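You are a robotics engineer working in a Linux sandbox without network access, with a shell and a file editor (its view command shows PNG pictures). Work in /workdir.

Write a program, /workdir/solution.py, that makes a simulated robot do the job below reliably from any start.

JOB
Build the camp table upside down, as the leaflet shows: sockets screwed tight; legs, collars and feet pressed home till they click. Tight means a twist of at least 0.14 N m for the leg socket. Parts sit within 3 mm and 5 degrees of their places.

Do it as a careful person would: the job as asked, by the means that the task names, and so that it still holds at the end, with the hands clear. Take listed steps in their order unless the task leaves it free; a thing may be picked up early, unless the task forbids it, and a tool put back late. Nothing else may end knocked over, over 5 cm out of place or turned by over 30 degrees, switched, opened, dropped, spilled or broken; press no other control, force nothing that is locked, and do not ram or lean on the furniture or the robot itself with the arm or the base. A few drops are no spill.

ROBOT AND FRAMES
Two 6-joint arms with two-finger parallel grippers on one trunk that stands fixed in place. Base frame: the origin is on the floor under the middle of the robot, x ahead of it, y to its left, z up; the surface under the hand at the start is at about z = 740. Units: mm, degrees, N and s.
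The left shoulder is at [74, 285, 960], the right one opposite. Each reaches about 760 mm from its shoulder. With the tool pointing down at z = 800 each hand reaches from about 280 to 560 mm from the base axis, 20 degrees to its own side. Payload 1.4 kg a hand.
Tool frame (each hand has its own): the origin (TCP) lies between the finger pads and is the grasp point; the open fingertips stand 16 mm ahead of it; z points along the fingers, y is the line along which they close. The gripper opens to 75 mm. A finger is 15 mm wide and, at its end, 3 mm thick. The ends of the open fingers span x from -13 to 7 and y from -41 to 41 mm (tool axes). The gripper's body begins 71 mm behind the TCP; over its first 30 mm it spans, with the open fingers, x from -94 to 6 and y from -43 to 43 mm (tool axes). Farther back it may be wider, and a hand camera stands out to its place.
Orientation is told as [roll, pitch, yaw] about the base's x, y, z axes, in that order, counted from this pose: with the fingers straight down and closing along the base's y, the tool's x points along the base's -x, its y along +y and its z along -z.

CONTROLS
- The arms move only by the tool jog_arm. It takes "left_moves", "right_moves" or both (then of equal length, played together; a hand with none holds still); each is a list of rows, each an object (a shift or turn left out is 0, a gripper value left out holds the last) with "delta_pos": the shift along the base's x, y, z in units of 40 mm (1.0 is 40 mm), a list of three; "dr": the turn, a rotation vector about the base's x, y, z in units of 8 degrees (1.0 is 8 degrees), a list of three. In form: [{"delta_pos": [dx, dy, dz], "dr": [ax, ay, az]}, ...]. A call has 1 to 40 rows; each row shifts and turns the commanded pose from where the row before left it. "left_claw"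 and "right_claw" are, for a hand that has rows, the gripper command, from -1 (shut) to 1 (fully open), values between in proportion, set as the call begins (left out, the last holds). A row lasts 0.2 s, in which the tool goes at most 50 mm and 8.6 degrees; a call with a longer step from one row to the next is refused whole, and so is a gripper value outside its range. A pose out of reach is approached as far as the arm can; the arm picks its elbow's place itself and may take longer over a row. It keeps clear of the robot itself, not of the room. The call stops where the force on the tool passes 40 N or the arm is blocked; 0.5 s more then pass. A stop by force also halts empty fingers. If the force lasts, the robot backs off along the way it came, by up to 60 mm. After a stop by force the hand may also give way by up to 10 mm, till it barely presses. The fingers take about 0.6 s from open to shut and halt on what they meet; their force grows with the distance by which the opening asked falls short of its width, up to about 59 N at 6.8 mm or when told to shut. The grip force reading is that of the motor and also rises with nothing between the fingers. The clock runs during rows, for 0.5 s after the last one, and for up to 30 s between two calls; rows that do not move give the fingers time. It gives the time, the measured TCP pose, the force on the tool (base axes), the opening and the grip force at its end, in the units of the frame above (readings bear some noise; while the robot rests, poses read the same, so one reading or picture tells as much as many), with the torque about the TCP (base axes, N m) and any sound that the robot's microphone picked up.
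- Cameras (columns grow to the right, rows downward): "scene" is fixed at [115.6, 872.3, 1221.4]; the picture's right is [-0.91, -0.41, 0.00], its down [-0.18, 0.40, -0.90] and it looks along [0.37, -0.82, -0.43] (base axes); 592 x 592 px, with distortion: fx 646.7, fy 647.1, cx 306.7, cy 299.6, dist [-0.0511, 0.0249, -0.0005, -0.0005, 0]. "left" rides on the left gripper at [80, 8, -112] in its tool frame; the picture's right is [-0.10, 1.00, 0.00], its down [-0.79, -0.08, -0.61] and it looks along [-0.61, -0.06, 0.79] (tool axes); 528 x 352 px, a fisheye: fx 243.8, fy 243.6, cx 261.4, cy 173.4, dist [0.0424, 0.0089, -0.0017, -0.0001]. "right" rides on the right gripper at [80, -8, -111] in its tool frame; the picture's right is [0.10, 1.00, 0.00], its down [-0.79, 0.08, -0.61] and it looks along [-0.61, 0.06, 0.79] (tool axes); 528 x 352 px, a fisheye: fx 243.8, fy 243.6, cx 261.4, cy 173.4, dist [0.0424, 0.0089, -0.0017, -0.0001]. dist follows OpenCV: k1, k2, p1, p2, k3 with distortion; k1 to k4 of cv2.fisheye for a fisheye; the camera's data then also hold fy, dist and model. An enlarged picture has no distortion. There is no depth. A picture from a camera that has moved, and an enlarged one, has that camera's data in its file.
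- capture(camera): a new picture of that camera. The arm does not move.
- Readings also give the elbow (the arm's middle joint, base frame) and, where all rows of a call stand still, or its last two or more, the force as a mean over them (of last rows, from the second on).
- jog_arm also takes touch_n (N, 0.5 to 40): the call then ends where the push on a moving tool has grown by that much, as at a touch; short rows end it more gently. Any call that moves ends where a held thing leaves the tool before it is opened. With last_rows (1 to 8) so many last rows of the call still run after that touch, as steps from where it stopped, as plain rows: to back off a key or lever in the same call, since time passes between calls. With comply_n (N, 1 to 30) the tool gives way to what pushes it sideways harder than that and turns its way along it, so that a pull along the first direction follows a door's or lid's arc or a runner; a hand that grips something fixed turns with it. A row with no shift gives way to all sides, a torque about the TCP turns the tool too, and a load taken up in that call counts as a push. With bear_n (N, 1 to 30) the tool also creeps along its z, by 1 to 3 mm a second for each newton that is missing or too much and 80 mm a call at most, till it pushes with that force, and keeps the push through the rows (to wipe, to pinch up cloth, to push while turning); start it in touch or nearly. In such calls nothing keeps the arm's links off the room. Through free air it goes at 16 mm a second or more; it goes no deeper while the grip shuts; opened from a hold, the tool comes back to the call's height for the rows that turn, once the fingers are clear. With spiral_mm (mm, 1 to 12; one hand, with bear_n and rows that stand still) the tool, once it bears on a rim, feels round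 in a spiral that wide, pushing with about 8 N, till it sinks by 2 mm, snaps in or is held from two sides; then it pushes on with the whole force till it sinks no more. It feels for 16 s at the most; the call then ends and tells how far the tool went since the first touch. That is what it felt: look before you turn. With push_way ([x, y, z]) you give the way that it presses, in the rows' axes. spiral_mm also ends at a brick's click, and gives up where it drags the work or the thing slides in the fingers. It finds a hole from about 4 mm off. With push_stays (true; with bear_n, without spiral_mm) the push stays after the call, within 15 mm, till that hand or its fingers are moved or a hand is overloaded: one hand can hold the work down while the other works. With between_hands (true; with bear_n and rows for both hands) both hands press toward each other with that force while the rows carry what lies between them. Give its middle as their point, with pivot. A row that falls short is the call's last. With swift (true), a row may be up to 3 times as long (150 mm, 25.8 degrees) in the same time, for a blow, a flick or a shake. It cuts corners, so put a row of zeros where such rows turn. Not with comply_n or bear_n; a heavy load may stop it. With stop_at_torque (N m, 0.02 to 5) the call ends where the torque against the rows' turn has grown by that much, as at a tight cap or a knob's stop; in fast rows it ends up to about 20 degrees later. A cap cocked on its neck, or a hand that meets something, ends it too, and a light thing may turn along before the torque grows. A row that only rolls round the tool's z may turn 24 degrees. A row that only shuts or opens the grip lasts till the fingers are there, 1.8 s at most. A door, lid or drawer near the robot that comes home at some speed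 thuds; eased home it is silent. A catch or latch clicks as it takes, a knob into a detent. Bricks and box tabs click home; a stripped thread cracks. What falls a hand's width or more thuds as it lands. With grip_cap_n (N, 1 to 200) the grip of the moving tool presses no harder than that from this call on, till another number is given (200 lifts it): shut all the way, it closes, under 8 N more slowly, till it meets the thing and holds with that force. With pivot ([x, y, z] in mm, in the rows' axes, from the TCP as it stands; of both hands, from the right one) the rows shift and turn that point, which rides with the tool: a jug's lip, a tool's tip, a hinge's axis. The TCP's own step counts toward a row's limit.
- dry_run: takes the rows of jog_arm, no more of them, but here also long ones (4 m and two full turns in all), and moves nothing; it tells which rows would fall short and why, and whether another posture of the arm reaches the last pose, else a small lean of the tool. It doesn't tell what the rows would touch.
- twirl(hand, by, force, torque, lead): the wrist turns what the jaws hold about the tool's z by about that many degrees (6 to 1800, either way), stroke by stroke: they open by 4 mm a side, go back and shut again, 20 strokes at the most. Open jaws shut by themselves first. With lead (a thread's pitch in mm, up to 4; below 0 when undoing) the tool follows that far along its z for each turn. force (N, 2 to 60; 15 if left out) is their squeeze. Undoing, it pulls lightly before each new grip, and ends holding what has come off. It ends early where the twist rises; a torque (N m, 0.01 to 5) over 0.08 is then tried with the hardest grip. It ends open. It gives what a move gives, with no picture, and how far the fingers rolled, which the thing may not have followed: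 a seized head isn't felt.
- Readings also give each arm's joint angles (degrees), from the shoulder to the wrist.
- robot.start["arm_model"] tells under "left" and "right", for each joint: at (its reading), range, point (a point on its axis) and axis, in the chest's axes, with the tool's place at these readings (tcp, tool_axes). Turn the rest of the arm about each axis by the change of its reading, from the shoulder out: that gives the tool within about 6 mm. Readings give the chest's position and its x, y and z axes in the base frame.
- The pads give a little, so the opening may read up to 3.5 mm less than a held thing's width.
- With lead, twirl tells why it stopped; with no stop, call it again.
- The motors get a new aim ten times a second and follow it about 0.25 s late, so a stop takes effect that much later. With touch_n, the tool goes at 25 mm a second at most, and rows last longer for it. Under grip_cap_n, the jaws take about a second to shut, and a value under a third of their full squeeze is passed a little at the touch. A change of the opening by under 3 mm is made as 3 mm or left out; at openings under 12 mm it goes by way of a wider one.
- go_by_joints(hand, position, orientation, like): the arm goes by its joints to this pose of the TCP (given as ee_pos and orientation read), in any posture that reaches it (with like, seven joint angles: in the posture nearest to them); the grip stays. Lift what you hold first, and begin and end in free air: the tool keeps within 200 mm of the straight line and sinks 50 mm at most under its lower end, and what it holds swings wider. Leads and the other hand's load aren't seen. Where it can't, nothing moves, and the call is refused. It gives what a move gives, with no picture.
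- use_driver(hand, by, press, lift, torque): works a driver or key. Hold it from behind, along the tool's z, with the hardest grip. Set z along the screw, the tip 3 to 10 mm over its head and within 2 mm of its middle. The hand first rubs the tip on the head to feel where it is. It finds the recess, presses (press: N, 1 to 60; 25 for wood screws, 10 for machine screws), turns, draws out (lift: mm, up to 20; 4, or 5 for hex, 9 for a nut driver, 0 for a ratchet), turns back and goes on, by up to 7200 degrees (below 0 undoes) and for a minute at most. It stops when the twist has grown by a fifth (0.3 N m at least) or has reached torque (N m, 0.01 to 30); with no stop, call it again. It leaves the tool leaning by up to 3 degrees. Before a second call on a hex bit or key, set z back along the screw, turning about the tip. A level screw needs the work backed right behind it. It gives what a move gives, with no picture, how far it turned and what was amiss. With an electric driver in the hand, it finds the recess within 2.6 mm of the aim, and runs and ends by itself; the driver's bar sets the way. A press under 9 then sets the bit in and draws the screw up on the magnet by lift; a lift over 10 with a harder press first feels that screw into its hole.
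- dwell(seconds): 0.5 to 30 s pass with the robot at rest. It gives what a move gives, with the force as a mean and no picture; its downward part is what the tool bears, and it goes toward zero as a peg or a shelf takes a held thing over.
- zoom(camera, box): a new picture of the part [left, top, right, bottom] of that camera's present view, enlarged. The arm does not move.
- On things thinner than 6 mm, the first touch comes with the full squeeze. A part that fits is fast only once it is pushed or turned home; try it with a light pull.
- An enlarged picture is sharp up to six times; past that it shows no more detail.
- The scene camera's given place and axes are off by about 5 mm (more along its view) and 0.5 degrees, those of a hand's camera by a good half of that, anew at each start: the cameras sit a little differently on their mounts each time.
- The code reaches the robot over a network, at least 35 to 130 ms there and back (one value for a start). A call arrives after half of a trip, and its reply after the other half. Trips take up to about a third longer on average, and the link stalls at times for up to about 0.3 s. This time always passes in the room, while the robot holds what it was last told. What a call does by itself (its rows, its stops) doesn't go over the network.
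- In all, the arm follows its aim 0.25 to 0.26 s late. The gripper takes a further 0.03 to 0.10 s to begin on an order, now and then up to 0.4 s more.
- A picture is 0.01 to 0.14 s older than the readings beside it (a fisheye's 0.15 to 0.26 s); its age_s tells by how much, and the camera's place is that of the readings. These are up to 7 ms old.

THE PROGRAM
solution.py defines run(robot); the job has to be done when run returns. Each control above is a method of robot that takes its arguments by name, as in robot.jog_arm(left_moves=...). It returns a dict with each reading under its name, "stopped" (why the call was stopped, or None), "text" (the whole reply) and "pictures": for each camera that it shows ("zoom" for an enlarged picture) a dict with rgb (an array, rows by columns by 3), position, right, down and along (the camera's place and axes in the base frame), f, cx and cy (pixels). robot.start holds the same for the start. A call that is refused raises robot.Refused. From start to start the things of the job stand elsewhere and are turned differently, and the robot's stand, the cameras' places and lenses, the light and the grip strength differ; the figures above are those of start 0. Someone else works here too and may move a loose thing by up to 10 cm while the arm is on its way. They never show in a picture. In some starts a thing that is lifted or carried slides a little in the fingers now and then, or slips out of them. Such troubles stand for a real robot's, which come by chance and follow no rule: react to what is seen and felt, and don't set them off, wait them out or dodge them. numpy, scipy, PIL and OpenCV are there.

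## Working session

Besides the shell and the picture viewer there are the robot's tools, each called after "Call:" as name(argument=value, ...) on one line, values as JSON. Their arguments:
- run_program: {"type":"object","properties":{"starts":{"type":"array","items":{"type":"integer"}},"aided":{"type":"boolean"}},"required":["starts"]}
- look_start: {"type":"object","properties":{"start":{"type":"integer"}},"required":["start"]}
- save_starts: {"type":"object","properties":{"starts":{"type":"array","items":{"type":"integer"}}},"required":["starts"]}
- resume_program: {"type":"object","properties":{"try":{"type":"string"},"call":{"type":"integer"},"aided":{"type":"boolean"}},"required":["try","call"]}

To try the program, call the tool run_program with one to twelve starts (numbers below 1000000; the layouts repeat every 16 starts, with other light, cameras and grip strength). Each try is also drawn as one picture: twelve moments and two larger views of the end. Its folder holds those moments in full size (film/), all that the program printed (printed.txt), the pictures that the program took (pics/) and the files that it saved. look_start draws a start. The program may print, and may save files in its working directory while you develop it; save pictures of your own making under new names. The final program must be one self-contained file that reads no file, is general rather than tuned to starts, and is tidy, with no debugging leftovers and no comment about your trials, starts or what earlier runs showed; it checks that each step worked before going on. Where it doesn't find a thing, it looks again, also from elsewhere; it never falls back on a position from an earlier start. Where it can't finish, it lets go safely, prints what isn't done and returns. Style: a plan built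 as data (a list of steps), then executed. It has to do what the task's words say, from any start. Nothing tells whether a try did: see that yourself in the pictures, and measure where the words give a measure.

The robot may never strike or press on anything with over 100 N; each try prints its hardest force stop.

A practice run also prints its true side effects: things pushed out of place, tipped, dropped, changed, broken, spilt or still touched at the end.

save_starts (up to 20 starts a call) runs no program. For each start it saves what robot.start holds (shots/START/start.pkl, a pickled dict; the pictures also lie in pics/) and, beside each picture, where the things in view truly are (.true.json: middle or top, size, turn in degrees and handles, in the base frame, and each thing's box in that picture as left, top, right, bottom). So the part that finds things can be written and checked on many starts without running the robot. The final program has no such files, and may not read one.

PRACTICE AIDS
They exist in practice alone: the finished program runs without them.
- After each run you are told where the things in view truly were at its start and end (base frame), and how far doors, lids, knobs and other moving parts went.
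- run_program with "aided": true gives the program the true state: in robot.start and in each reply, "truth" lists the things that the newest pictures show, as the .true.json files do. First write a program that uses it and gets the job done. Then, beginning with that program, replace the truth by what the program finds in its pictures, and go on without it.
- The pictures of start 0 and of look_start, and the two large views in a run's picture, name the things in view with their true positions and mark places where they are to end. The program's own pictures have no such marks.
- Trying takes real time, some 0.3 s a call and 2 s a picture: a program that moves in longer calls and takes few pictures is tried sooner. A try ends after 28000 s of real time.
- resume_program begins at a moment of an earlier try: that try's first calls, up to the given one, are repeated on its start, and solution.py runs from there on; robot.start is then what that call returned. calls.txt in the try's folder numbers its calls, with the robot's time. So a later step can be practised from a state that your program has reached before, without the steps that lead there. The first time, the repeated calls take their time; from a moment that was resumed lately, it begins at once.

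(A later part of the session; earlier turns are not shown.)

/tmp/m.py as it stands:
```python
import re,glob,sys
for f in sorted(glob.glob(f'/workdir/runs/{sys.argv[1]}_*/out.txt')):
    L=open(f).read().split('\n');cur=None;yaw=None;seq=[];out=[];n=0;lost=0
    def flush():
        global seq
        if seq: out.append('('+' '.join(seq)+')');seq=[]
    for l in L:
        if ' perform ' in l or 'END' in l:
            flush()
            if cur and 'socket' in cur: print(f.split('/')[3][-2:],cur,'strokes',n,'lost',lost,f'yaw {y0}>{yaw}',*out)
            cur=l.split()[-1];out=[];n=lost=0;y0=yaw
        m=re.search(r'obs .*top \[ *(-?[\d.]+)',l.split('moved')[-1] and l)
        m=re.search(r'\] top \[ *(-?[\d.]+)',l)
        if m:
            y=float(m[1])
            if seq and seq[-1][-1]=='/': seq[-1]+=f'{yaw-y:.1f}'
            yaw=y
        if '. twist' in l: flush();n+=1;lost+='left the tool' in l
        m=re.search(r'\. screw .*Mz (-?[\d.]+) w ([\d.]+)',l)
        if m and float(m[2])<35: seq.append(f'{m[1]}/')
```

```bash
cd /workdir; cat src/g_plan.py
```

```text
# ---------------------------------------------------------------- grips, routes and paths

LIFT, HOVER = 34.0, 14.0
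REGRIP = 1.2
JOINT_LEVERS = np.array([9, 8, 6, 4, 3.5, 2.5])
CHANCE = np.random.default_rng(0)


@dataclass
class Grasp:
    """The tool's pose in a part's frame, the width held, the opening to come with, and how poor a hold it is."""
    frame: np.ndarray
    width: float
    opening: float
    cost: float


def in_view(points, width):
    """Whether the hand's camera has a free sight of these tool-frame points."""
    local = carry(inverse(EYE), points)
    framed = np.abs(np.arctan2(local[:, :2], local[:, 2:])) < np.radians([50, 37])
    free = angle((points - EYE[:3, 3]) * [1, 0, 1], UP) < (50 if width > 11 else 27)
    return framed.all(-1) & free


def rod_grasps(shape):
    """Pinches of a brace's rod, deep ones for a cradle and shallow ones for a level surface."""
    low, high, width = shape.bands[0]
    found = []
    for turn, roll, tilt, floor in itertools.product((0, 180), range(-45, 46, 15), range(-45, 46, 15), (-4.5, 1.7)):
        opening = width + (14 if abs(roll) < 20 and floor < 0 else 7)
        tool = shift(z=5) @ spin(EX, roll) @ pointing(turn, tilt, (0, 0, 0))
        lowest = carry(tool, block((-5.6, -opening / 2 - 2.7, 0), (7, opening / 2 + 2.7, 0)))[:, 2].min()
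        reach = min(7.0, (lowest - floor) / -tool[2, 2])
        grip = reach + 6 * math.tan(math.radians(abs(tilt)))
        cost = abs(roll) / 60 + abs(tilt) / 150 + 2 / max(grip, 0.1) + 1.0 * (floor > 0)
        found += [Grasp(shift(along) @ tool @ shift(z=reach - 16), width, opening, cost + abs(along) / 120)
                  for along in np.linspace(low + 16, high - 16, 5) if grip > 3]
    return found


@functools.cache
def grasps(kind):
    """A spread of pinches in which the fingers have a line of contact and touch nothing else."""
    shape = SHAPES[kind]
    if shape.rod:
        return rod_grasps(shape)
    body, sections, found = Obstacles([], shape.cylinders), np.array(FINGER)[::-1], []
    for (low, high, width), tilt in itertools.product(shape.bands, range(-140, 141, 10)):
        line = balls(np.outer(np.arange(low + 0.25, high, 0.5), UP), 0)
        cover = hand_balls(round(width + 1.5))
        fingers, rest = cover[cover[:, 3] <= 2] * [1, 1, 1, 0], cover[cover[:, 3] > 2]
        short = high - low < 25
        heights = spaced(low - 2, high + 2, 1) if short else spaced(low + 9, high - 9, 25)
        tools = np.array([pointing(0, tilt, (0, 0, height)) @ shift(z=-depth) for height in heights for depth in (2, 6, 9.5)])
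        x, _, z = np.moveaxis(carry_balls(inverse(tools), line)[..., :3], -1, 0)
        inside = np.minimum(np.minimum(16 - z, 7 - x), 0.8 * (x - np.interp(z, sections[:, 0], sections[:, 1])))
        contact = np.minimum(np.sum(np.clip((inside - 1) / 3, 0, 1) * (z > -25), -1) / 2, 14)
        placed = carry_balls(tools, fingers)
        fine = (contact > 3.4) & (body.gap(placed) > 0) & (body.gap(carry_balls(tools, rest)) > 3)
        if abs(tilt) < 70:
            fine &= placed[..., 2].min(-1) > 2.4
        tips = (tools @ shift(z=16))[:, :3, 3]
        merit = np.where(fine, contact + 0.02 * (tips[:, 2] - 5 * np.abs(tips[:, 0])), -np.inf)
        for _ in range(4):
            k = merit.argmax()
            if np.isfinite(merit[k]):
                unseen = not in_view(carry(inverse(tools[k]), [[0, 0, shape.middle[2] * short]]), width)[0]
                found.append(Grasp(tools[k], width, width + 14, 4 / contact[k] + 1.5 * unseen))
                merit[norm(tips - tips[k]) < (2.9 if short else 12)] = -np.inf
    if kind == "socket":
        found += [Grasp(shift(*shape.middle) @ spin(EX, side) @ pointing(0, 0, (0, 0, 13)), 40, 54, 0.9) for side in (-90, 90)]
    return found


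@functools.cache
def rough_grasps(kind):
    """Narrow, shallow and slanted pinches for getting a part out of a tight place, and the holds that they straighten into."""
    shape, picks, holds = SHAPES[kind], [], []
    shallow = [replace(grasp, frame=grasp.frame @ shift(x=aside, z=-3.5), cost=grasp.cost + 0.5) for grasp in grasps(kind)
               for aside in (0, 2) if shape.height < 25 and 8 < carry(inverse(grasp.frame), shape.middle)[2] < 10]
    for grasp, slant in itertools.product(grasps(kind) + shallow, (0,) if shape.long else range(-24, 25, 8)):
        frame = shift(*shape.middle) @ spin(EX, slant) @ shift(*-shape.middle) @ grasp.frame
        across = carry(inverse(frame), shape.vertices)[:, 1]
        opening = round((np.ptp(across) if slant else grasp.width) + 7)
        frame = frame @ shift(y=(across.min() + across.max()) / 2 * bool(slant))
        picks.append(Grasp(frame, grasp.width, opening, grasp.cost + abs(slant) / 20))
        holds.append(replace(grasp, opening=opening))
    return picks, holds


def strain(joints, least=3.0):
    room = joint_room(joints)
    awkward = np.abs(joints[..., 4:] - [90, 0]).sum(-1) / 300 + np.maximum(0, 65 - joints[..., 2]) / 60
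    return np.where(room > least, np.maximum(0, 1 - room / 18), np.inf) + awkward


def pressing_cost(hand, joints, force):
    """How badly postures suit for pressing: the joints give way, and the pose aimed at has to be within reach."""
    pressed, give = joints + wind_up(hand, joints, -force * UP), lag(hand, joints, force) / MOST_LAG
    free = Obstacles([TRUNK], ARM_BASES).gap(bulk_balls(hand, pressed, forward(hand, pressed))) > 0
    return np.where(free & (joint_room(pressed) > 0), give + 2 * np.maximum(0, give - 1), 3)


class Stance:
    """A pose of a part, maybe on supports that it is slid onto, and what coming and going there costs each hand.

    The costs, by grasp and symmetry, begin as hopeful guesses and are checked on demand.
    """

    def __init__(self, world, part, frame, rise=LIFT, supports=(), force=0.0, extra=0.0, spare=0.0, choices=None,
                 postures=PARKED):
        rise = world.mouth(supports[0])[2] - frame[2, 3] + HOVER if supports else rise
        self.world, self.part, self.frame, self.rise, self.supports = world, part, frame, rise, supports
        self.force, self.extra, self.spare, self.postures = force, extra, spare, postures
        self.grasps = choices or grasps(part.kind)
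        self.tools = frame @ SHAPES[part.kind].symmetries @ np.array([grasp.frame for grasp in self.grasps])[:, None]
        self.openings = np.array([grasp.opening for grasp in self.grasps])
        heights = self.tools[..., 2, :] @ np.array([(7, 0, 16, 1), (-5.6, 0, 16, 1), (-94, 0, -63, 1), (87, 0, -120, 1)]).T
        sideways = np.abs(self.tools[..., 2, 1])
        tips = heights[..., :2].min(-1) - sideways * (self.openings[:, None] / 2 + 2.7)
        body = np.minimum(heights[..., 2] - 43 * sideways, heights[..., 3] - 19) + BOARD_THICK
        above = np.minimum(tips, body) > world.level(carry(frame, SHAPES[part.kind].middle), -20) + 1.5
        self.costs, self.checked, self.obstacles = {}, {}, {}
        for hand in HANDS:
            self.costs[hand], self.checked[hand] = np.full(above.shape, np.inf), np.zeros(above.shape, bool)
            guess = world.belief.guess_joints(hand, np.array([self.tools[above], moved(self.tools[above], rise * UP)]))
            self.costs[hand][above] = strain(guess, -3).max(0) + extra

    def check(self, hand, indices, count=3):
        """Checks the most hopeful symmetries of these grasps for reach and clearance, also on the way up and back."""
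        costs, world = self.costs[hand], self.world
        best = np.argsort(costs[indices], axis=1)[:, :count]
        rows, columns = np.repeat(indices, best.shape[1]), best.ravel()
        fresh = np.isfinite(costs[rows, columns]) & ~self.checked[hand][rows, columns]
        rows, columns = rows[fresh], columns[fresh]
        if not len(rows):
            return
        if hand not in self.obstacles:
            self.obstacles[hand] = world.obstacles(hand, [self.part], postures=self.postures)
        tools = self.tools[rows, columns]
        ways = [moved(tools, share * self.rise * UP) for share in (0, 0.5, 1)] + [tools @ shift(z=-share * BACK_OFF) for share in (0.5, 1)]
        joints = world.belief.joints_for(hand, np.array(ways), 2)
        found, least = strain(joints, 3 + self.spare).max(0) + self.extra, np.full(len(rows), np.inf)
        if self.force:
            found += pressing_cost(hand, joints[0], self.force)
        for posture, opening in itertools.product(joints, set(self.openings[rows])):
            alive = np.isfinite(found) & (least > 1.5) & (self.openings[rows] == opening)
            if alive.any():
                gaps = world.gaps(self.obstacles[hand], hand, posture[alive], opening, spare=self.spare)
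                least[alive] = np.minimum(least[alive], gaps)
        found += 0.5 * np.maximum(0, 1 - least / 10) + 1.0 * np.maximum(0, 1 - least / 4)
        found += 2.5 * np.maximum(0, 1 - self.things.gap(bulk_balls(hand, joints[0], tools)) / 14)
        costs[rows, columns] = np.where(least > 1.5, found, np.inf)
        self.checked[hand][rows, columns] = True

    def things(self):
        return self.world.obstacles(skip=[self.part], surfaces=False)

    def hopes(self):
        """Costs by hand, grasp and symmetry; unchecked ones count as a little worse than guessed."""
        return np.array([self.costs[hand] + 0.3 * ~self.checked[hand] for hand in HANDS])

    def best(self, hand):
        """The cheapest cost and tool pose for one hand."""
        while True:
            hopes = self.hopes()[HANDS.index(hand)]
            g, k = np.unravel_index(hopes.argmin(), hopes.shape)
            if np.isinf(hopes[g, k]) or self.checked[hand][g, k]:
                return hopes[g, k], self.tools[g, k]
            self.check(hand, np.argsort(hopes.min(1))[:8])


@dataclass
class Move:
    """One grip; pick is the tool's pose in the part's frame."""
    hand: str
    grasp: Grasp
    pick: np.ndarray
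    target: Stance


def cheapest_moves(start, stops, goals, limit=np.inf):
    """The cheapest chain of grips from a stance to a goal, by way of any stops, and its cost."""
    if not goals:
        return [], np.inf
    nodes = [start, *stops, *goals]
    own = np.array([grasp.cost for grasp in start.grasps]) + REGRIP
    own = own + start.world.whim * (CHANCE.random((2, len(own))) + CHANCE.random((2, 1)))
    hopes = np.array([node.hopes().min(-1) for node in nodes], np.float32)
    lengths = np.array([(hope + own + hopes).min((1, 2)) for hope in hopes])
    while True:
        graph = np.where(np.isfinite(lengths), lengths, 0)
        graph[-len(goals):] = 0
        costs, before = dijkstra(graph, indices=0, return_predecessors=True)
        path = [len(nodes) - len(goals) + costs[-len(goals):].argmin()]
        if not costs[path[0]] < limit:
            return [], np.inf
        while path[0]:
            path.insert(0, before[path[0]])
        moves = []
        for i, j in zip(path, path[1:]):
            both = hopes[i] + own + hopes[j]
            h, g = np.unravel_index(both.argmin(), both.shape)
            hand, picks = HANDS[h], {k: nodes[k].hopes()[h, g].argmin() for k in (i, j)}
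            if all(nodes[k].checked[hand][g, picks[k]] for k in (i, j)):
                moves.append(Move(hand, nodes[j].grasps[g], inverse(nodes[i].frame) @ nodes[i].tools[g, picks[i]], nodes[j]))
                continue
            for k in (i, j):
                nodes[k].check(hand, np.argsort(both[h])[:min(8, np.isfinite(both[h]).sum())])
                hopes[k] = nodes[k].hopes().min(-1)
                lengths[k] = lengths[:, k] = (hopes[k] + own + hopes).min((1, 2))
            break
        else:
            return moves, costs[path[-1]]


def free_spots(world, part, anchors, heading=0):
    """Level places with room around them for a part, one near each anchor and well apart."""
    shape, board = SHAPES[part.kind], world.belief.board
    length = 2 * shape.rod or shape.height * (part.kind == "leg")
    reach = 20 if length else shape.height / 2 + 12
    offsets = spaced(-length / 2, length / 2, 25)[:, None] * (rotation(heading * UP) @ EX)
    spots = carry(board, [(x, y, 0) for x in range(-130, 131, 13) for y in range(-520, 400, 13)])
    ends = spots[:, None] + offsets[[0, len(offsets) // 2, -1]]
    spots[:, 2] = world.level(ends, reach + 4).max(1)
    spots = spots[spots[:, 2] == world.level(ends, -reach - 4).min(1)]
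    obstacles = world.obstacles(skip=[part], surfaces=False)
    room = obstacles.gap(balls(spots[:, None] + offsets + 12 * UP, reach).reshape(len(spots), -1, 4))
    wide = obstacles.gap(balls(spots + 90 * UP, 60)[:, None])
    costs, chosen = np.where(room > 4, -room / 25 - wide / 50, np.inf), []
    for anchor in anchors:
        if np.isfinite(costs).any():
            chosen.append(spots[np.argmin(costs + norm((spots - anchor)[:, :2]) / 150)])
            costs[norm(spots - chosen[-1]) < 45] = np.inf
    return chosen


def stages(world, part, goal, choices=None):
    """Stances in which a part can be set down to be gripped anew."""
    shape, board, top = SHAPES[part.kind], world.belief.board, world.belief.top
    anchors = np.array([(*xy, goal[2]) for xy in ((420, 0), (420, -220), goal[:2], (400, 120), (450, 300))])
    if shape.rod:
        frames = [board @ shift(0, y, 7) for kind, y in CRADLES if kind == part.kind]
        if part.kind == "short brace" and not world.loose("long brace"):
            frames += [top @ shift(0, y, home("long brace", 0)[2, 3] + 8.5) for y in (0, -50, 50)]
        frames += [resting(part.kind, 0, heading, spot) for heading in (0, 90, 45, 135)
                   for spot in free_spots(world, part, anchors, heading)]
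    elif part.kind == "leg":
        frames = [resting(part.kind, 90, heading + turn, spot) for heading in range(0, 180, 30)
                  for spot in free_spots(world, part, anchors[:2], heading) for turn in (0, 180)]
    else:
        spots = free_spots(world, part, np.vstack([anchors] * 2))
        frames = [resting(part.kind, 0, 0, spot) for spot in spots]
        frames += [resting(part.kind, shape.tilts[1], heading, spot) for spot in spots[:2] for heading in range(0, 360, 45)]
    taken = [world.frame(other) for other in world.parts if other.kind == part.kind and other.base not in HANDS]
    places = [(frame, []) for frame in frames] + [(world.frame(cup), [cup]) for cup in world.loose("cup") if part.kind == "leg"]
    for frame, supports in places:
        if all(norm(other[:3, 3] - frame[:3, 3]) > 20 or angle(other[:3, 2], frame[:3, 2]) > 20 for other in taken):
            yield Stance(world, part, frame, supports=supports, spare=3, choices=choices)


def route(world, part, goals):
    """The moves that take a part to one of its goals; none if there is no way."""
    start = Stance(world, part, world.frame(part))
    moves, cost = cheapest_moves(start, [], goals)
    if goals and cost > 4.5:
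        longer, _ = cheapest_moves(start, list(stages(world, part, goals[0].frame[:3, 3])), goals, cost - 0.5)
        moves = longer or moves
    return moves


def havens(world, part, blocked, choices=None):
    """Stances in which a part is away from a blocked one. A leg waits best in a socket; collars and feet keep off the top."""
    sockets = [other for other in world.parts if other.kind == "socket" and other.done and not world.fitted("leg", other.slot)]
    if part.kind == "leg" and sockets:
        return [Stance(world, part, world.belief.top @ home("leg", socket.slot), supports=[socket]) for socket in sockets]
    return [stance for stance in stages(world, part, world.middle(part), choices)
            if norm((stance.frame[:3, 3] - world.middle(blocked))[:2]) > (80 if part is blocked else 170)
            and not (part.kind in TOPPINGS and world.ground(stance.frame, 50) == "top")]


def rough_move(world, part):
    """A part and a move that gets it out of a tight place, if there is one."""
    picks, holds = rough_grasps(part.kind)
    moves, _ = cheapest_moves(Stance(world, part, world.frame(part), choices=picks), [], havens(world, part, part, holds))
    return (part, moves[0]) if moves else None


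def clearing_move(world, part):
    """One of the fewest loose things that keep a part from being taken, and a move that gets it out of the way."""
    near = sorted((other for kind in STOCK for other in world.loose(kind) if other is not part),
                  key=lambda other: norm((world.middle(other) - world.middle(part))[:2]))[:4]
    for group in (group for count in (1, 2, 3) for group in itertools.combinations(near, count)):
        start = Stance(world.without(group), part, world.frame(part), choices=rough_grasps(part.kind)[0])
        if any(start.best(hand)[0] < 2.5 + len(group) for hand in HANDS):
            for other in group:
                if moves := route(world, other, havens(world, other, part)):
                    return other, moves[0]
    return None


def hemmed_in(world, plan):
    """The loose collars and feet that will be hard to take once the legs and braces stand."""
    later = world.without([part for part in world.parts if SHAPES[part.kind].long])
    later.parts += [Part(step.kind, "top", home(step.kind, step.slot)) for step in plan if step.kind not in TOPPINGS]
    starts = [Stance(later, part, world.frame(part)) for kind in TOPPINGS for part in world.loose(kind)]
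    return [start.part for start in starts if world.ground(start.frame, 100) == "top" and min(start.best(hand)[0] for hand in HANDS) > 2]


def firmest_move(world, part):
    """The grip that suits best for pressing a part where it stands."""
    start, goal = (Stance(world, part, world.frame(part), 0, force=25) for _ in range(2))
    moves, _ = cheapest_moves(start, [], [goal])
    if not moves:
        raise Setback(f"the {part.kind} can't be gripped where it stands")
    return moves[0]


def longest_stroke(world, part, frame):
    """The hand, the grasp and the clockwise run of spins, in degrees, that turn a socket best."""
    upper = {round(angle(grasp.frame[:3, 2], -UP)): replace(grasp, opening=44) for grasp in grasps(part.kind)[::-1]
             if grasp.frame[2, 3] > 25 and grasp.frame[0, 2] >= 0 and grasp.frame[2, 2] < -0.45}
    stance, best = Stance(world, part, frame, 5, spare=3, choices=list(upper.values()), postures=WATCHING), (0.0, None)
    for hand in HANDS:
        stance.check(hand, np.arange(len(upper)), 36)
        for (tilt, grasp), costs in zip(upper.items(), stance.costs[hand]):
            for first, count in itertools.product(range(36), range(4, 19)):
                merit = np.sum(1.3 - costs[(first - np.arange(count)) % 36]) * (1 - tilt / 120)
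                if merit > best[0]:
                    best = (merit, (hand, grasp, 10.0 * (first - np.arange(count))))
    if not best[0]:
        raise Setback("there is no room to turn the socket")
    return best[1]


def joint_span(start, end):
    """About how far the hand travels between two postures, in mm."""
    return norm((end - start) * JOINT_LEVERS)


def find_path(world, hand, goal, width, load, margin):
    """Joint waypoints to a goal posture, by way of raised postures where the straight way is blocked."""
    start, obstacles = world.arms[hand].joints, world.obstacles(hand)
    ends = np.array([start, goal])
    tight = world.gaps(obstacles, hand, ends, width, load) - 1.5

    @functools.cache
    def free(i, j):
        samples = np.linspace(nodes[i], nodes[j], 2 + int(joint_span(nodes[i], nodes[j]) / 12))
        needed = np.minimum(margin, (tight + 0.15 * joint_span(ends, samples[:, None])).min(-1))
        return all((world.gaps(obstacles, hand, samples[k::4], width, load) >= needed[k::4]).all()
                   for k in range(min(4, len(samples))))

    def way_out(joints):
        for _ in range(12):
            tries = np.clip(joints + CHANCE.normal(0, 7 / JOINT_LEVERS, (40, 6)), JOINT_LOW + 2, JOINT_HIGH - 2)
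            joints = tries[np.argmax(world.gaps(obstacles, hand, tries, width, load) + 0.3 * forward(hand, tries)[:, 2, 3])]
            yield joints

    tools = world.belief.tool(hand, ends)
    lifts = [np.array([0, -a, -b, c, 0, 0]) for a, b, c in ((12, 0, 6), (25, 0, 12), (25, 20, 30), (45, -10, 20))]
    near = [[joints + lift for lift in lifts]
            + [world.belief.joints_for(hand, moved(tool, up * UP - back * unit((tool[:3, 3] - MOUNT[hand]) * [1, 1, 0])), 2)
               for up, back in ((40, 0), (90, 0), (150, 0), (40, 60), (110, 70), (200, 80))]
            + [world.belief.joints_for(hand, tool @ shift(z=-70), 2)] for joints, tool in zip(ends, tools)]
    nodes = [start, goal] + [joints for side in near for joints in side if joint_room(joints) > 1]
    nodes += list(np.clip(CHANCE.normal(ends.mean(0) - [0, 25, 5, 0, 0, 0], [20, 15, 20, 25, 20, 30], (12, 6)),
                          JOINT_LOW + 5, JOINT_HIGH - 5))
    nodes = np.array(nodes + [joints for end in ends if margin < 15 for joints in way_out(end)])
    usable = np.r_[True, True, world.gaps(obstacles, hand, nodes[2:], width, load) > min(margin, tight.min() + 2)]
    lengths = np.where(usable & usable[:, None], joint_span(nodes, nodes[:, None]) + 40, np.inf)
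    while True:
        _, before = dijkstra(np.where(np.isfinite(lengths), lengths, 0), indices=1, return_predecessors=True)
        if before[0] < 0:
            return None
        path = [0]
        while path[-1] != 1:
            path.append(before[path[-1]])
        blocked = next((edge for edge in zip(path, path[1:]) if not free(*edge)), None)
        if blocked is None:
            return nodes[path[1:]]
        lengths[blocked], lengths[blocked[::-1]] = np.inf, np.inf


def viewpoints(world, hand, targets, distance, seen_from=(), skip=(), beside=None):
    """Postures from which a hand's camera has a free view of some points, best first.

    The view is steep, or from the side where it is to watch the arm beside it at work.
    """
    target = np.mean(targets, 0)
    turns = np.array([pointing(heading, tilt, (0, 0, 0)) for heading in range(-120, 121, 15) for tilt in range(-15, 96, 10)])
    rays = np.concatenate([turns[:, :3, :3] @ rotation(-a * EY)[:, 2] for a in (12, 27)] * 4)
    ranges = np.repeat(distance * np.array([1, 1.25, 1.5, 1.8]), len(rays) // 4)
    eyes = target - rays * ranges[:, None]
    turns = np.concatenate([turns] * 8)
    joints = world.belief.joints_for(hand, moved(turns, eyes - turns[:, :3, :3] @ EYE[:3, 3]), 2)
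    costs = (strain(joints) + np.abs(angle(rays, -UP) - (60 if beside else 0)) / 40 + ranges / distance
             + np.abs(joints[:, 4:] - [90, 0]).sum(-1) / 200 + joint_span(joints, world.arms[hand].joints) / 1500)
    for eye in seen_from:
        costs += 2 * np.maximum(0, 1 - angle(rays, target - eye) / 30)
        if beside:
            costs += 1.5 * np.abs(unit(rays[:, :2]) @ unit((target - eye)[:2])) ** 2 / len(seen_from)
    order = np.argsort(costs)[:min(400, np.isfinite(costs).sum())]
    order = order[world.gaps(world.obstacles(hand, postures=None if beside else PARKED), hand, joints[order], OPEN) > 20][:80]
    things = world.obstacles(skip=skip, surfaces=False)
    for point in targets if len(order) else ():
        sights = point + (eyes[order] - point)[:, None] * np.linspace(0.08, 1, 30)[:, None]
        hidden = things.gap(balls(sights, 12).reshape(-1, 30, 4)) < 0
        if beside:
            cover = np.vstack([carry_balls(beside.tool, hand_balls(round(beside.width))), link_balls(beside.hand, beside.joints)])
            hidden |= (cdist(sights.reshape(-1, 3), cover[:, :3]) < cover[:, 3] + 9).reshape(len(order), -1).any(1)
        costs[order] += 1.5 * hidden
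    return list(joints[order[np.argsort(costs[order])]])
```

```bash
cd /workdir; cat src/f_world.py src/h_find.py; python /tmp/m.py 030
```

```text
# ---------------------------------------------------------------- what stands where

TRUNK = (np.eye(4), (-100, -440, 800), (170, 440, 880))
ARM_BASES = [(MOUNT[hand] - 80 * UP, MOUNT[hand] + 70 * UP, 55) for hand in HANDS]
PARKED = {hand: np.array([0.0, -15.0, 65.0, 80.0, 90.0, 0.0]) for hand in HANDS}
WATCHING = {hand: backward(hand, pointing(40 * SIDE[hand], 10, MOUNT[hand] + (230, 50, 90))) for hand in HANDS}


@dataclass(eq=False)
class Part:
    """A thing with its pose relative to the board, the top or a hand; the slot is the corner it is on.

    While it is held, its refuge is the base, pose and slot that it may fall back to.
    """
    kind: str
    base: str = "board"
    local: np.ndarray = None
    slot: int = None
    turned: float = 0.0
    done: bool = False
    refuge: tuple = None


def balls(points, radius):
    points = np.reshape(points, (-1, 3))
    return np.c_[points, np.full(len(points), radius)]


def spaced(start, end, step):
    return np.linspace(start, end, 2 + int(np.max(np.abs(np.subtract(end, start))) / step))


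@functools.cache
def hand_balls(width):
    """Balls (x, y, z, radius) that cover the fingers, the gripper and its camera, in the tool frame."""
    sections, cover = np.array(FINGER)[::-1], []
    for z in (16, 12, 8, 3, -3, -11, -19, -27, -35, -44, -53, -58, -63):
        least, front, back = (np.interp(z, sections[:, 0], sections[:, k]) for k in (1, 2, 3))
        step, radius, least = (5, 0, least) if z > -12 else (11, 2, np.interp(z, (-63, -27, -12), (-94, -54, -26)))
        face = np.vstack([spaced((7, 0, z), (least, 0, z), step), spaced((7, front, z), (least, back, z), step)])
        cover += [balls((face + [0, width / 2, 0]) * [1, side, 1], radius) for side in (1, -1)]
    half = max(43, width / 2 + 26) - 7
    for z in (-71, -93):
        cover.append(balls([(x, y, z) for x in spaced(-87, 0, 16) for y in spaced(-half, half, 16)], 11))
    cover.append(balls(spaced((-TOOL_OFFSET, 0, -120), (-TOOL_OFFSET, 0, -190), 25), 36))
    cover.append(balls(spaced((-10, 0, -128), (75, 0, -122), 12), 13))
    cover.append(balls(carry(EYE, [(x, y, z) for x in (-15, 0, 15) for y in (-15, 0, 15) for z in (-5, -18)]), 7))
    return np.vstack(cover)


@functools.cache
def part_balls(kind):
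    cover = []
    for start, end, radius in SHAPES[kind].cylinders:
        axis = spaced(start, end, 7)
        thin = radius < 9
        cover.append(balls(axis if thin else axis[:, None] + np.c_[radius * RING[::4], np.zeros(12)], radius * thin))
    return np.vstack(cover)


def carry_balls(frames, cover):
    centres = cover[:, :3] @ np.swapaxes(frames[..., :3, :3], -1, -2) + frames[..., None, :3, 3]
    return np.concatenate([centres, np.broadcast_to(cover[:, 3:], centres.shape[:-1] + (1,))], -1)


def link_balls(hand, joints):
    """Balls that cover the elbow, the forearm and the wrist."""
    _, points, axes = chain(hand, joints)
    elbow, wrist, cross = (points[..., k, :] for k in (2, 3, 4))
    centres = [elbow + share * (wrist - elbow) for share in np.linspace(0, 1, 6)]
    centres += [cross, cross - 62 * SIDE[hand] * axes[..., 4, :]]
    return np.concatenate([np.stack(centres, -2), np.full(elbow.shape[:-1] + (len(centres), 1), 48.0)], -1)


def bulk_balls(hand, joints, tools):
    """Balls that cover an arm and its gripper, without the fingers."""
    cover = hand_balls(0)
    return np.concatenate([carry_balls(tools, cover[cover[:, 3] > 2]), link_balls(hand, joints)], -2)


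def signed_distance(beyond):
    return norm(np.maximum(beyond, 0)) + np.minimum(beyond.max(-1), 0)


class Obstacles:
    """Boxes (frame, low corner, high corner) and cylinders (start, end, radius)."""

    FAR = 25.0

    def __init__(self, boxes, cylinders):
        self.boxes = [(inverse(frame @ shift(*np.add(low, high) / 2)), np.subtract(high, low) / 2)
                      for frame, low, high in boxes]
        starts, ends, self.radii = (np.array(column, float) for column in zip(*cylinders))
        self.centres, self.axes, self.halves = (starts + ends) / 2, unit(ends - starts), norm(ends - starts) / 2

    def gap(self, covers):
        """The least distance from each set of balls to any obstacle, up to FAR."""
        gaps = np.full(len(covers), self.FAR)
        for first in range(0, len(covers), 64):
            some = covers[first:first + 64].astype(np.float32)
            points, radii = some[..., :3].reshape(-1, 3), some[..., 3].ravel()
            least = np.full(len(points), self.FAR, np.float32)
            for back, half in self.boxes:
                beyond = np.abs(points @ back[:3, :3].T.astype(np.float32) + back[:3, 3].astype(np.float32)) - half
                near = np.flatnonzero(np.maximum(np.maximum(beyond[:, 0], beyond[:, 1]), beyond[:, 2]) < radii + self.FAR)
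                least[near] = np.minimum(least[near], signed_distance(beyond[near]) - radii[near])
            reach = np.hypot(self.halves, self.radii) + self.FAR
            rows, k = np.nonzero(cdist(points, self.centres) < reach + radii[:, None])
            offset = points[rows] - self.centres[k]
            along = np.sum(offset * self.axes[k], -1)
            aside = norm(offset - along[:, None] * self.axes[k])
            distance = signed_distance(np.c_[aside - self.radii[k], np.abs(along) - self.halves[k]]) - radii[rows]
            np.minimum.at(least, rows, distance.astype(np.float32))
            gaps[first:first + 64] = least.reshape(len(some), -1).min(1)
        return gaps


class World:
    """The known things. Whim is how much chance the planner adds to its costs, to try another way after a setback."""

    def __init__(self, belief, arms):
        self.belief, self.arms, self.whim = belief, arms, 0.0
        self.parts = [Part(kind, "board", shift(*cup)) for cup in CUPS for kind in ("cup", "leg")]
        self.parts += [Part("stud", "top", shift(*corner, TOP_THICK), slot) for slot, corner in enumerate(CORNERS)]
        self.parts += [Part(kind, "board", shift(0, y, 7)) for kind, y in CRADLES]

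    def base(self, name):
        return self.arms[name].tool if name in HANDS else getattr(self.belief, name)

    def frame(self, part):
        return self.base(part.base) @ part.local

    def mouth(self, part):
        return carry(self.frame(part), SHAPES[part.kind].mouth)

    def middle(self, part):
        return carry(self.frame(part), SHAPES[part.kind].middle)

    def ground(self, frame, radius=0.0):
        return "top" if self.level(frame[:3, 3], radius) > self.belief.board[2, 3] else "board"

    def put(self, part, frame, hand=None):
        part.base = hand or self.ground(frame)
        part.local = inverse(self.base(part.base)) @ frame

    def without(self, parts):
        world = copy.copy(self)
        world.parts = [part for part in self.parts if part not in parts]
        return world

    def fitted(self, kind, slot):
        return next((part for part in self.parts if (part.kind, part.slot) == (kind, slot)), None)

    def stack(self, part):
        """A part and whatever shares its upright axis."""
        return [other for other in self.parts if norm((self.frame(other) - self.frame(part))[:2, 3]) < 6]

    def level(self, points, radius=0.0):
        """The height of the highest surface within a radius of each point."""
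        board, top = self.belief.board, self.belief.top
        on_top, on_board = ((np.abs(carry(inverse(frame), points)[..., :2]) < half + radius).all(-1)
                            for frame, half in ((top, TOP_HALF), (board, BOARD_HALF)))
        return board[2, 3] + np.where(on_top, TOP_THICK, np.where(on_board, 0, -BOARD_THICK))

    def rest(self, kind, frame, radius=0.0):
        """This pose, raised or lowered until the part touches what is under it."""
        corners = carry(frame, SHAPES[kind].vertices)
        corners = np.vstack([corners, (corners[len(RING):] + corners[:-len(RING)]) / 2])
        return moved(frame, UP * (self.level(corners, radius) - corners[:, 2]).max())

    def room(self, cover):
        """How far some balls are from the nearest known thing."""
        return self.obstacles(surfaces=False).gap(cover[None])[0]

    def loose(self, kind):
        return [part for part in self.parts if part.kind == kind and part.slot is None]

    def held(self, hand):
        return next((part for part in self.parts if part.base == hand), None)

    def mask(self, view, skip=(), within=np.inf):
        """Hides the arms and the known things, as far as they are within a distance of the camera."""
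        bodies = [carry(self.belief.board @ LEAFLET[0], block(*LEAFLET[1:]))]
        bodies += [carry(self.frame(part), vertices[::1 + len(vertices) // 16]) for part in self.parts
                   if part not in skip for _, vertices in SHAPES[part.kind].pieces]
        for arm in self.arms.values():
            bodies += [ball[:3] + block((-35,) * 3, (35,) * 3) for ball in link_balls(arm.hand, arm.joints)[:6]]
            if view.distance(self.belief.camera(arm.hand, arm.joints)[:3, 3]) > 30:
                bodies += [carry(arm.tool, vertices) for vertices in hand_pieces(arm.width) + [CAMERA_BODY]]
        for vertices in bodies:
            if view.distance(vertices.mean(0)) < within:
                view.hide(vertices, 2.5)

    def obstacles(self, hand=None, skip=(), surfaces=True, postures=None):
        """What is in a hand's way now, or once the other arm has taken up one of these postures."""
        board, top = self.belief.board, self.belief.top
        boxes = [TRUNK, (board @ LEAFLET[0], *LEAFLET[1:]), (board, (-900, -900, -500), (900, TABLE_LOW[1] + 10, 900))]
        if surfaces:
            boxes += [(board, (TABLE_LOW[0], -900, -90), (900, 900, -BOARD_THICK)),
                      (board, (*-BOARD_HALF, -20), (*BOARD_HALF, 0)), (top, (*-TOP_HALF, -9), (*TOP_HALF, TOP_THICK))]
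        cylinders = [(*carry(self.frame(part), [start, end]), radius) for part in self.parts
                     if part not in skip and part.base != hand for start, end, radius in SHAPES[part.kind].cylinders]
        cylinders += [(*carry(top, [(x, -100, TOP_THICK), (x, 100, TOP_THICK)]), 3.5) for x in (-43, 43)]
        cylinders += [(*carry(board, [(x, y, 0), (x, y, 14)]), 9) for kind, y in CRADLES
                      for x in (18 - SHAPES[kind].rod, SHAPES[kind].rod - 18)]
        for other in self.arms.values():
            if hand and other.hand != hand:
                joints = postures[other.hand] if postures else other.joints
                points, tool = chain(other.hand, joints)[1], self.belief.tool(other.hand, joints)
                cylinders += [(points[k], points[k + 1] + 40 * unit(points[k + 1] - points[k]), 65) for k in (1, 2, 3)]
                cylinders += [(*carry(tool, [(-44, 0, -200), (-30, 0, 20)]), 100), (*carry(tool, [(0, 0, -120), (115, 0, -120)]), 40)]
        return Obstacles(boxes, cylinders + ARM_BASES)

    def standoff(self, hand, tool):
        """A tool pose drawn back, within reach, till nothing is between the fingers or near their tips."""
        tools = np.array([tool @ shift(z=-back) for back in np.arange(0, 100, 12)])
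        tools = tools[:max(1, np.cumprod(joint_room(self.belief.joints_for(hand, tools, 2)) > 1).sum())]
        fingers = hand_balls(0)[hand_balls(0)[:, 3] <= 2]
        clear = self.obstacles(hand, surfaces=False, postures=PARKED).gap(carry_balls(tools, fingers)) > 8
        least = min(3, len(tools) - 1)
        return tools[least + clear[least:].argmax()]

    def gaps(self, obstacles, hand, joints, width, load=None, spare=0.0):
        """Clearances of an arm in these postures; load is the kind and tool-frame pose of what it holds."""
        cover = hand_balls(round(width))
        cover = cover + np.outer(cover[:, 3] > 0, [0, 0, 0, spare])
        if load:
            cover = np.vstack([cover, carry_balls(load[1], part_balls(load[0]))])
        tools = self.belief.tool(hand, joints)
        return obstacles.gap(np.concatenate([carry_balls(tools, cover), link_balls(hand, joints)], -2))


# ---------------------------------------------------------------- finding loose parts

FAIR_FIT = {"socket": 0.58, "leg": 0.5, "long brace": 0.55, "short brace": 0.55, "collar": 0.45, "foot": 0.68}
LOOKALIKES = {kind: list(kinds) for kinds in (("socket", "foot"), ("collar",), ("leg",), ("long brace", "short brace")) for kind in kinds}
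SURVEY = [(-40, -280), (-60, -440), (-165, -130), (120, -470), (190, -300), (-165, -330), (-150, -530), (-165, 60),
          (0, 0), (60, -540), (200, -420), (-165, 250), (0, 300), (140, 100), (0, 480), (220, 330), (-160, 480)]


def disc(diameter):
    return cv2.getStructuringElement(cv2.MORPH_ELLIPSE, (diameter, diameter))


def streaks(cue, length):
    """What of a map belongs to straight lines of this many cells: edges, rods, shadows and wood grain."""
    wide, found = cv2.dilate(cue, disc(3)), []
    for way in RING[:len(RING) // 2] * (length // 2):
        ends = np.rint([length // 2 - way, length // 2 + way]).astype(int)
        found.append(cv2.morphologyEx(wide, cv2.MORPH_OPEN, cv2.line(np.zeros((length, length), np.uint8), *ends, 1)))
    return np.max(found, 0).clip(0)


def peaks(values, seen, size):
    """How far patches of a map, under so many cells across, rise above what is seen around them."""
    sums, counts = (cv2.blur(np.float32(image), (61, 61)) for image in (values * seen, seen))
    return cv2.morphologyEx(np.float32(np.where(seen, values, sums / (counts + 1e-4))), cv2.MORPH_TOPHAT, disc(size))


def suspects(world, view):
    """Places where something unknown stands out from the table, clearest first, with the kinds it may be."""
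    xs, ys = np.arange(TABLE_LOW[0] - 30, 330, 2.0), np.arange(TABLE_LOW[1] + 10, TABLE_HIGH[1], 2.0)
    ground = carry(world.belief.board, np.stack(np.broadcast_arrays(xs[:, None], ys[None], 4.0), -1))
    pixels, rays = view.project(ground), ground - view.frame[:3, 3]
    colour = view.sample(view.image, pixels)
    seen = (view.sample(view.hidden, pixels, 1) == 0) & (angle(rays, -UP) < 52) & (angle(rays, view.frame[:3, 2]) < 55)
    seen[xs < TABLE_LOW[0] + 6] = False
    dark = peaks(-np.log(colour.max(-1) + 10), seen, 27) / 0.3 * greyness(colour)
    on_wood = peaks(tint(colour, "blue"), seen, 19) * greyness(colour)
    cues = [(tint(colour, "blue") - 0.4, ["collar"]), (tint(colour, "orange") - 0.9, ["leg"]),
            (np.maximum(dark, on_wood), ["socket", "foot"]), (dark, ["long brace", "short brace"])]
    found = []
    for cue, kinds in cues:
        cue = np.float32(cue * seen)
        if not SHAPES[kinds[0]].long:
            cue -= streaks(cue, 35)
        cue = cv2.GaussianBlur(cv2.morphologyEx(cue, cv2.MORPH_OPEN, disc(3)), (0, 0), 2.0)
        for i, j in np.argwhere((cue > 0.4) & (cue == cv2.dilate(cue, disc(19)))):
            near = (slice(max(i - 9, 0), i + 10), slice(max(j - 9, 0), j + 10))
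            found.append((cue[i, j] + 9 * (kinds == ["collar"]), np.average(ground[near], (0, 1), cue[near].clip(0) ** 2), kinds))
    return [entry[1:] for entry in sorted(found, key=lambda entry: -entry[0])]


def leans(kind, frame):
    return min(abs(angle(frame[:3, 2], UP) - tilt) for tilt in SHAPES[kind].tilts) > 7


def refine(world, view, kind, frame):
    """Fits a part from a close guess; it rests on what is under it."""
    tilt = 6 if leans(kind, frame) else 0.7
    fit = fit_shape([view], SHAPES[kind].pieces, world.rest(kind, frame, -1.5), doubt([tilt, tilt, 4], [1.5, 1.5, 0.8]),
                    SHAPES[kind].middle)
    rested = world.rest(kind, fit.frame, -1.5)
    return replace(fit, frame=rested) if abs(rested[2, 3] - fit.frame[2, 3]) < 4 else fit


def grounded(world, view, kind, frame):
    """A pose, sunk along the line of sight till the part rests on something."""
    sight = carry(frame, SHAPES[kind].middle) - view.frame[:3, 3]
    tries = (moved(frame, sight / sight[2] * rise) for rise in range(-18, 19))
    return next((low for low in tries if world.rest(kind, low, -1.5)[2, 3] < low[2, 3] + 0.5), frame)


def lying_at(world, kind, point, tilts):
    """Poses in which a part may lie if its most striking place is at a point."""
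    shape = SHAPES[kind]
    striking = np.array([shape.rod, 0, min(shape.middle[2], 44)])
    frames = [resting(kind, tilt, heading, point) for tilt in tilts
              for heading in (range(0, 360, 3 if shape.long else 12) if tilt % 180 or shape.rod else [0])]
    return [(kind, world.rest(kind, moved(frame, frame[:3, :3] @ (shape.middle - striking)))) for frame in frames]


def identify(world, view, point, kinds):
    """The kind and fit that best explain what lies at a point, in any pose that it can rest in."""
    def fits(candidates, count):
        chosen = []
        for _, kind, frame in search(view, candidates, 28):
            axes = [known[:3, 2] for other, known in chosen if other == kind]
            if len(axes) < count and all(angle(frame[:3, 2], axis) > 25 for axis in axes):
                chosen.append((kind, frame))
        return [(kind, refine(world, view, kind, grounded(world, view, kind, frame))) for kind, frame in chosen]

    def merit(entry):
        kind, fit = entry
        return fit.quality + 0.12 * (kind == "socket") + 0.05 * (fit.frame[2, 2] > 0.9) - 0.06 * leans(kind, fit.frame)

    found = fits([guess for kind in kinds for guess in lying_at(world, kind, point, SHAPES[kind].tilts)], 3)
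    if world.level(point, 30) != world.level(point, -30) and not SHAPES[kinds[0]].long:
        found += fits([guess for kind in kinds for guess in lying_at(world, kind, point, (20, 40, 60, 78, 112, 128))], 2)
    return max(found, key=merit)


def shown(view, kind, frame):
    """The share of a part's outline that a picture shows."""
    hull = cv2.convexHull(np.float32(view.project(carry(frame, SHAPES[kind].vertices))))[:, 0]
    ahead = np.roll(hull, 1, 0)
    return np.average(1 - view.sample(view.hidden, np.linspace(hull, ahead, 7), 1).mean(0), weights=norm(ahead - hull))


@dataclass(eq=False)
class Sighting:
    """What a picture suggests: a kind, its fit, the share of it in view, and where it was seen from."""
    kind: str
    fit: Fit
    share: float
    eye: np.ndarray

    @property
    def middle(self):
        return carry(self.fit.frame, SHAPES[self.kind].middle)

    @property
    def clear(self):
        """Whether it needs no second look; a foot on its side is easily mistaken."""
        enough = self.share > 0.6 if self.kind != "foot" else self.share > 0.85 and self.fit.frame[2, 2] > 0.9
        return enough and self.fit.quality > FAIR_FIT[self.kind] + 0.13

    def bears_out(self, other):
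        fair = all(one.fit.quality > FAIR_FIT[one.kind] and one.share > 0.4 for one in (self, other))
        apart = angle(self.eye - self.middle, other.eye - self.middle) > 10
        return fair and apart and self.kind == other.kind and norm(self.middle - other.middle) < 7


def refit(world, view, part):
    """Fits a known part anew: a loose one may lie a little aside, a fitted one may sit too high or askew."""
    shape, before = SHAPES[part.kind], world.frame(part)
    if part.slot is not None:
        seat = world.belief.top @ home(part.kind, part.slot)
        rises = np.arange(1, 2 if part.kind == "leg" else TRAVEL[part.kind], 8)
        guesses = [seat @ shift(z=rise) @ spin(EY, pitch) for pitch in ((0, -5, 5) if shape.rod else (0,)) for rise in rises]
        return best_fit([view], shape.pieces, guesses, doubt([0.3, 2 if shape.rod else 0.3, 0.3], [0.8, 0.8, 3], seat[:3, :3]))
    if shape.long:
        return fit_shape([view], shape.pieces, before, doubt([0.7, 0.7, 2], [2.5, 2.5, 0.7]), shape.middle)
    turns = (-12, -6, 0, 6, 12) if before[2, 2] < 0.99 else (0,)
    found = search(view, [(part.kind, swung(before, world.middle(part), turn)) for turn in turns], 10)[0][2]
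    guesses = [before] + [found] * int(norm((found - before)[:3, 3]) < 18)
    return max((refine(world, view, part.kind, frame) for frame in guesses), key=lambda fit: fit.quality)
45 socket/1 strokes 7 lost 0 yaw -0.3>-2.1 (0.0/0.0 0.13/0.0 0.23/0.0 0.23/2.8 0.25/)
45 socket/0 strokes 8 lost 0 yaw -2.1>-6.8 (0.25/0.3 0.13/0.3 0.21/1.7 0.26/)
45 socket/2 strokes 7 lost 0 yaw -6.8>-5.6 (0.15/-0.2 0.27/0.1 0.47/0.4 0.32/4.3 0.3/)
45 socket/3 strokes 7 lost 0 yaw -5.6>-12.1 (0.09/0.0 0.12/0.1 0.15/0.2 0.19/0.2 0.38/1.1 0.29/4.8 0.24/)
46 socket/1 strokes 7 lost 0 yaw -0.2>-5.0 (0.17/0.3 0.17/0.0 0.03/0.0 0.12/0.0 0.2/0.0 0.38/1.4 0.32/4.3 0.29/)
46 socket/0 strokes 8 lost 1 yaw -5.0>-12.5 (0.19/0.3 0.27/0.6 0.28/4.0 0.18/)
46 socket/2 strokes 7 lost 0 yaw -12.5>-10.3 (0.26/0.2 0.12/0.1 0.41/3.3 0.27/)
46 socket/3 strokes 7 lost 0 yaw -10.3>-15.2 (0.08/-0.4 0.21/0.0 0.12/0.0 0.34/1.1 0.23/4.2 0.38/)
47 socket/1 strokes 7 lost 1 yaw -0.2>-1.7 (0.28/0.0 0.23/0.2 0.29/4.1 0.32/)
47 socket/0 strokes 7 lost 0 yaw -1.7>-8.2 (0.33/5.0 0.37/)
47 socket/2 strokes 7 lost 0 yaw -8.2>-10.2 (0.3/0.3 0.43/1.7 0.18/)
47 socket/3 strokes 7 lost 0 yaw -10.2>-13.4 (0.09/0.2 0.08/0.0 0.07/0.1 0.13/0.2 0.29/1.7 0.15/)
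49 socket/1 strokes 7 lost 0 yaw 0.0>-2.9 (0.21/-0.2 0.15/0.0 0.3/1.3 0.23/3.5 0.2/)
49 socket/0 strokes 9 lost 0 yaw -2.9>-8.3 (0.33/0.5 0.17/3.9 0.26/)
49 socket/2 strokes 7 lost 0 yaw -8.3>-13.8 (0.28/0.3 0.19/0.1 0.2/4.0 0.28/)
49 socket/3 strokes 7 lost 0 yaw -13.8>-18.9 (0.2/0.0 0.23/0.1 0.35/0.3 0.38/4.1 0.28/)
50 socket/1 strokes 9 lost 1 yaw 0.2>2.9 (0.2/1.7 0.17/)
50 socket/0 strokes 9 lost 0 yaw 2.9>-0.8 (0.12/0.2 0.12/0.1 0.18/0.1 0.12/0.1 -0.01/0.0 -0.03/0.0 0.11/0.0 0.19/2.2 0.15/)
50 socket/2 strokes 7 lost 0 yaw -0.8>-4.5 (0.24/0.3 0.25/2.3 0.37/)
50 socket/3 strokes 0 lost 0 yaw -4.5>-4.7
51 socket/1 strokes 9 lost 1 yaw 0.8>2.5 (0.12/-0.4 0.26/2.2 0.24/)
51 socket/0 strokes 9 lost 0 yaw 2.5>-0.3 (0.17/0.2 0.01/0.0 0.04/0.0 -0.02/0.0 0.21/0.0 0.42/2.0 0.29/)
51 socket/2 strokes 7 lost 1 yaw -0.3>-6.6 (0.26/0.6 0.37/0.4 0.29/3.5 0.36/)
51 socket/3 strokes 7 lost 0 yaw -6.6>-10.7 (0.28/0.2 0.25/0.4 0.36/2.4 0.25/)
52 socket/1 strokes 0 lost 0 yaw -1.4>-1.5
52 socket/0 strokes 18 lost 0 yaw -1.5>-11.2 (0.14/0.1 0.2/0.0 0.18/0.0 0.28/0.0 0.19/0.0 0.19/0.1 0.09/0.1 0.13/0.2 -0.02/) (0.41/6.8 0.33/)
52 socket/2 strokes 7 lost 0 yaw -11.2>-16.3 (0.17/-0.1 0.17/0.0 0.19/1.4 0.33/2.9 0.15/)
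52 socket/3 strokes 7 lost 0 yaw -16.3>-19.6 (0.1/0.5 0.27/0.3 0.17/0.1 0.05/0.0 0.02/0.0 0.19/0.0 0.27/2.4 0.3/)
52 socket/1 strokes 0 lost 0 yaw -19.6>-19.8
53 socket/1 strokes 7 lost 0 yaw 0.4>-1.3 (0.19/-0.3 0.37/-0.1 0.27/4.5 0.28/)
53 socket/0 strokes 0 lost 0 yaw -1.3>-1.5
53 socket/2 strokes 7 lost 1 yaw -1.5>-8.2 (0.18/0.5 0.2/0.4 0.3/0.9 0.21/4.0 0.2/)
53 socket/3 strokes 7 lost 0 yaw -8.2>-13.0 (0.09/-0.1 0.16/-0.1 0.18/0.0 0.4/-0.1 0.26/4.3 0.2/)
53 socket/0 strokes 14 lost 8 yaw -13.0>-32.1 (0.48/0.7 0.46/0.3 0.4/0.1 0.27/0.4 0.03/0.0 0.06/0.1 0.16/0.2 0.28/0.6 0.18/) (0.57/0.1 0.61/0.3 0.43/0.0 0.33/0.4 0.01/0.1 0.01/0.1 0.09/0.1 0.22/0.1 0.22/) (0.76/0.0 0.51/0.0 0.49/0.0 0.35/0.0 0.28/0.1 -0.04/0.0 0.0/0.0 0.16/0.0 0.09/) (0.66/0.2 0.61/0.1 0.53/0.0 0.41/0.3 0.32/0.1 0.01/0.0 0.09/0.0 0.14/0.0 0.11/) (0.7/0.1 0.68/0.8 0.59/0.0 0.43/0.1 0.03/0.0 0.11/0.0 0.16/0.1 0.25/0.2 0.12/) (0.75/0.1 0.69/-0.1 0.67/0.2 0.54/0.0 0.37/0.0 0.25/0.1 0.19/-0.1 -0.03/0.0 -0.03/) (0.84/0.1 0.75/0.7 0.74/0.2 0.53/1.0 0.49/0.6 0.34/0.6 0.32/0.0 0.01/0.1 -0.06/) (0.76/0.2 0.41/4.2 0.32/)
54 socket/1 strokes 8 lost 0 yaw -0.5>-2.8 (0.23/0.0 0.3/-0.1 0.22/0.1 0.2/2.5 0.29/)
54 socket/0 strokes 11 lost 0 yaw -2.8>-5.9 (0.17/0.1 0.24/0.0 0.27/0.0 0.14/2.1 0.22/)
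54 socket/2 strokes 7 lost 0 yaw -5.9>-11.5 (0.29/0.5 0.27/0.5 0.37/3.4 0.36/)
54 socket/3 strokes 7 lost 0 yaw -11.5>-15.0 (0.1/0.0 0.27/0.0 0.18/0.2 0.17/0.3 0.29/2.5 0.15/)
55 socket/1 strokes 11 lost 0 yaw -1.5>1.9 (0.24/0.1 0.5/0.5 0.43/4.2 0.24/)
55 socket/0 strokes 8 lost 0 yaw 1.9>0.2 (0.23/0.2 0.13/-0.1 0.34/0.1 0.38/2.2 0.46/)
55 socket/2 strokes 7 lost 0 yaw 0.2>-1.8 (0.21/0.4 0.18/0.0 0.27/2.3 0.26/)
55 socket/3 strokes 8 lost 0 yaw -1.8>-8.6 (0.16/0.2 0.14/0.0 0.28/0.2 0.2/0.1 0.12/0.0 -0.01/0.0 0.13/0.0 0.26/0.0 0.44/) (0.3/5.3 0.15/)
```

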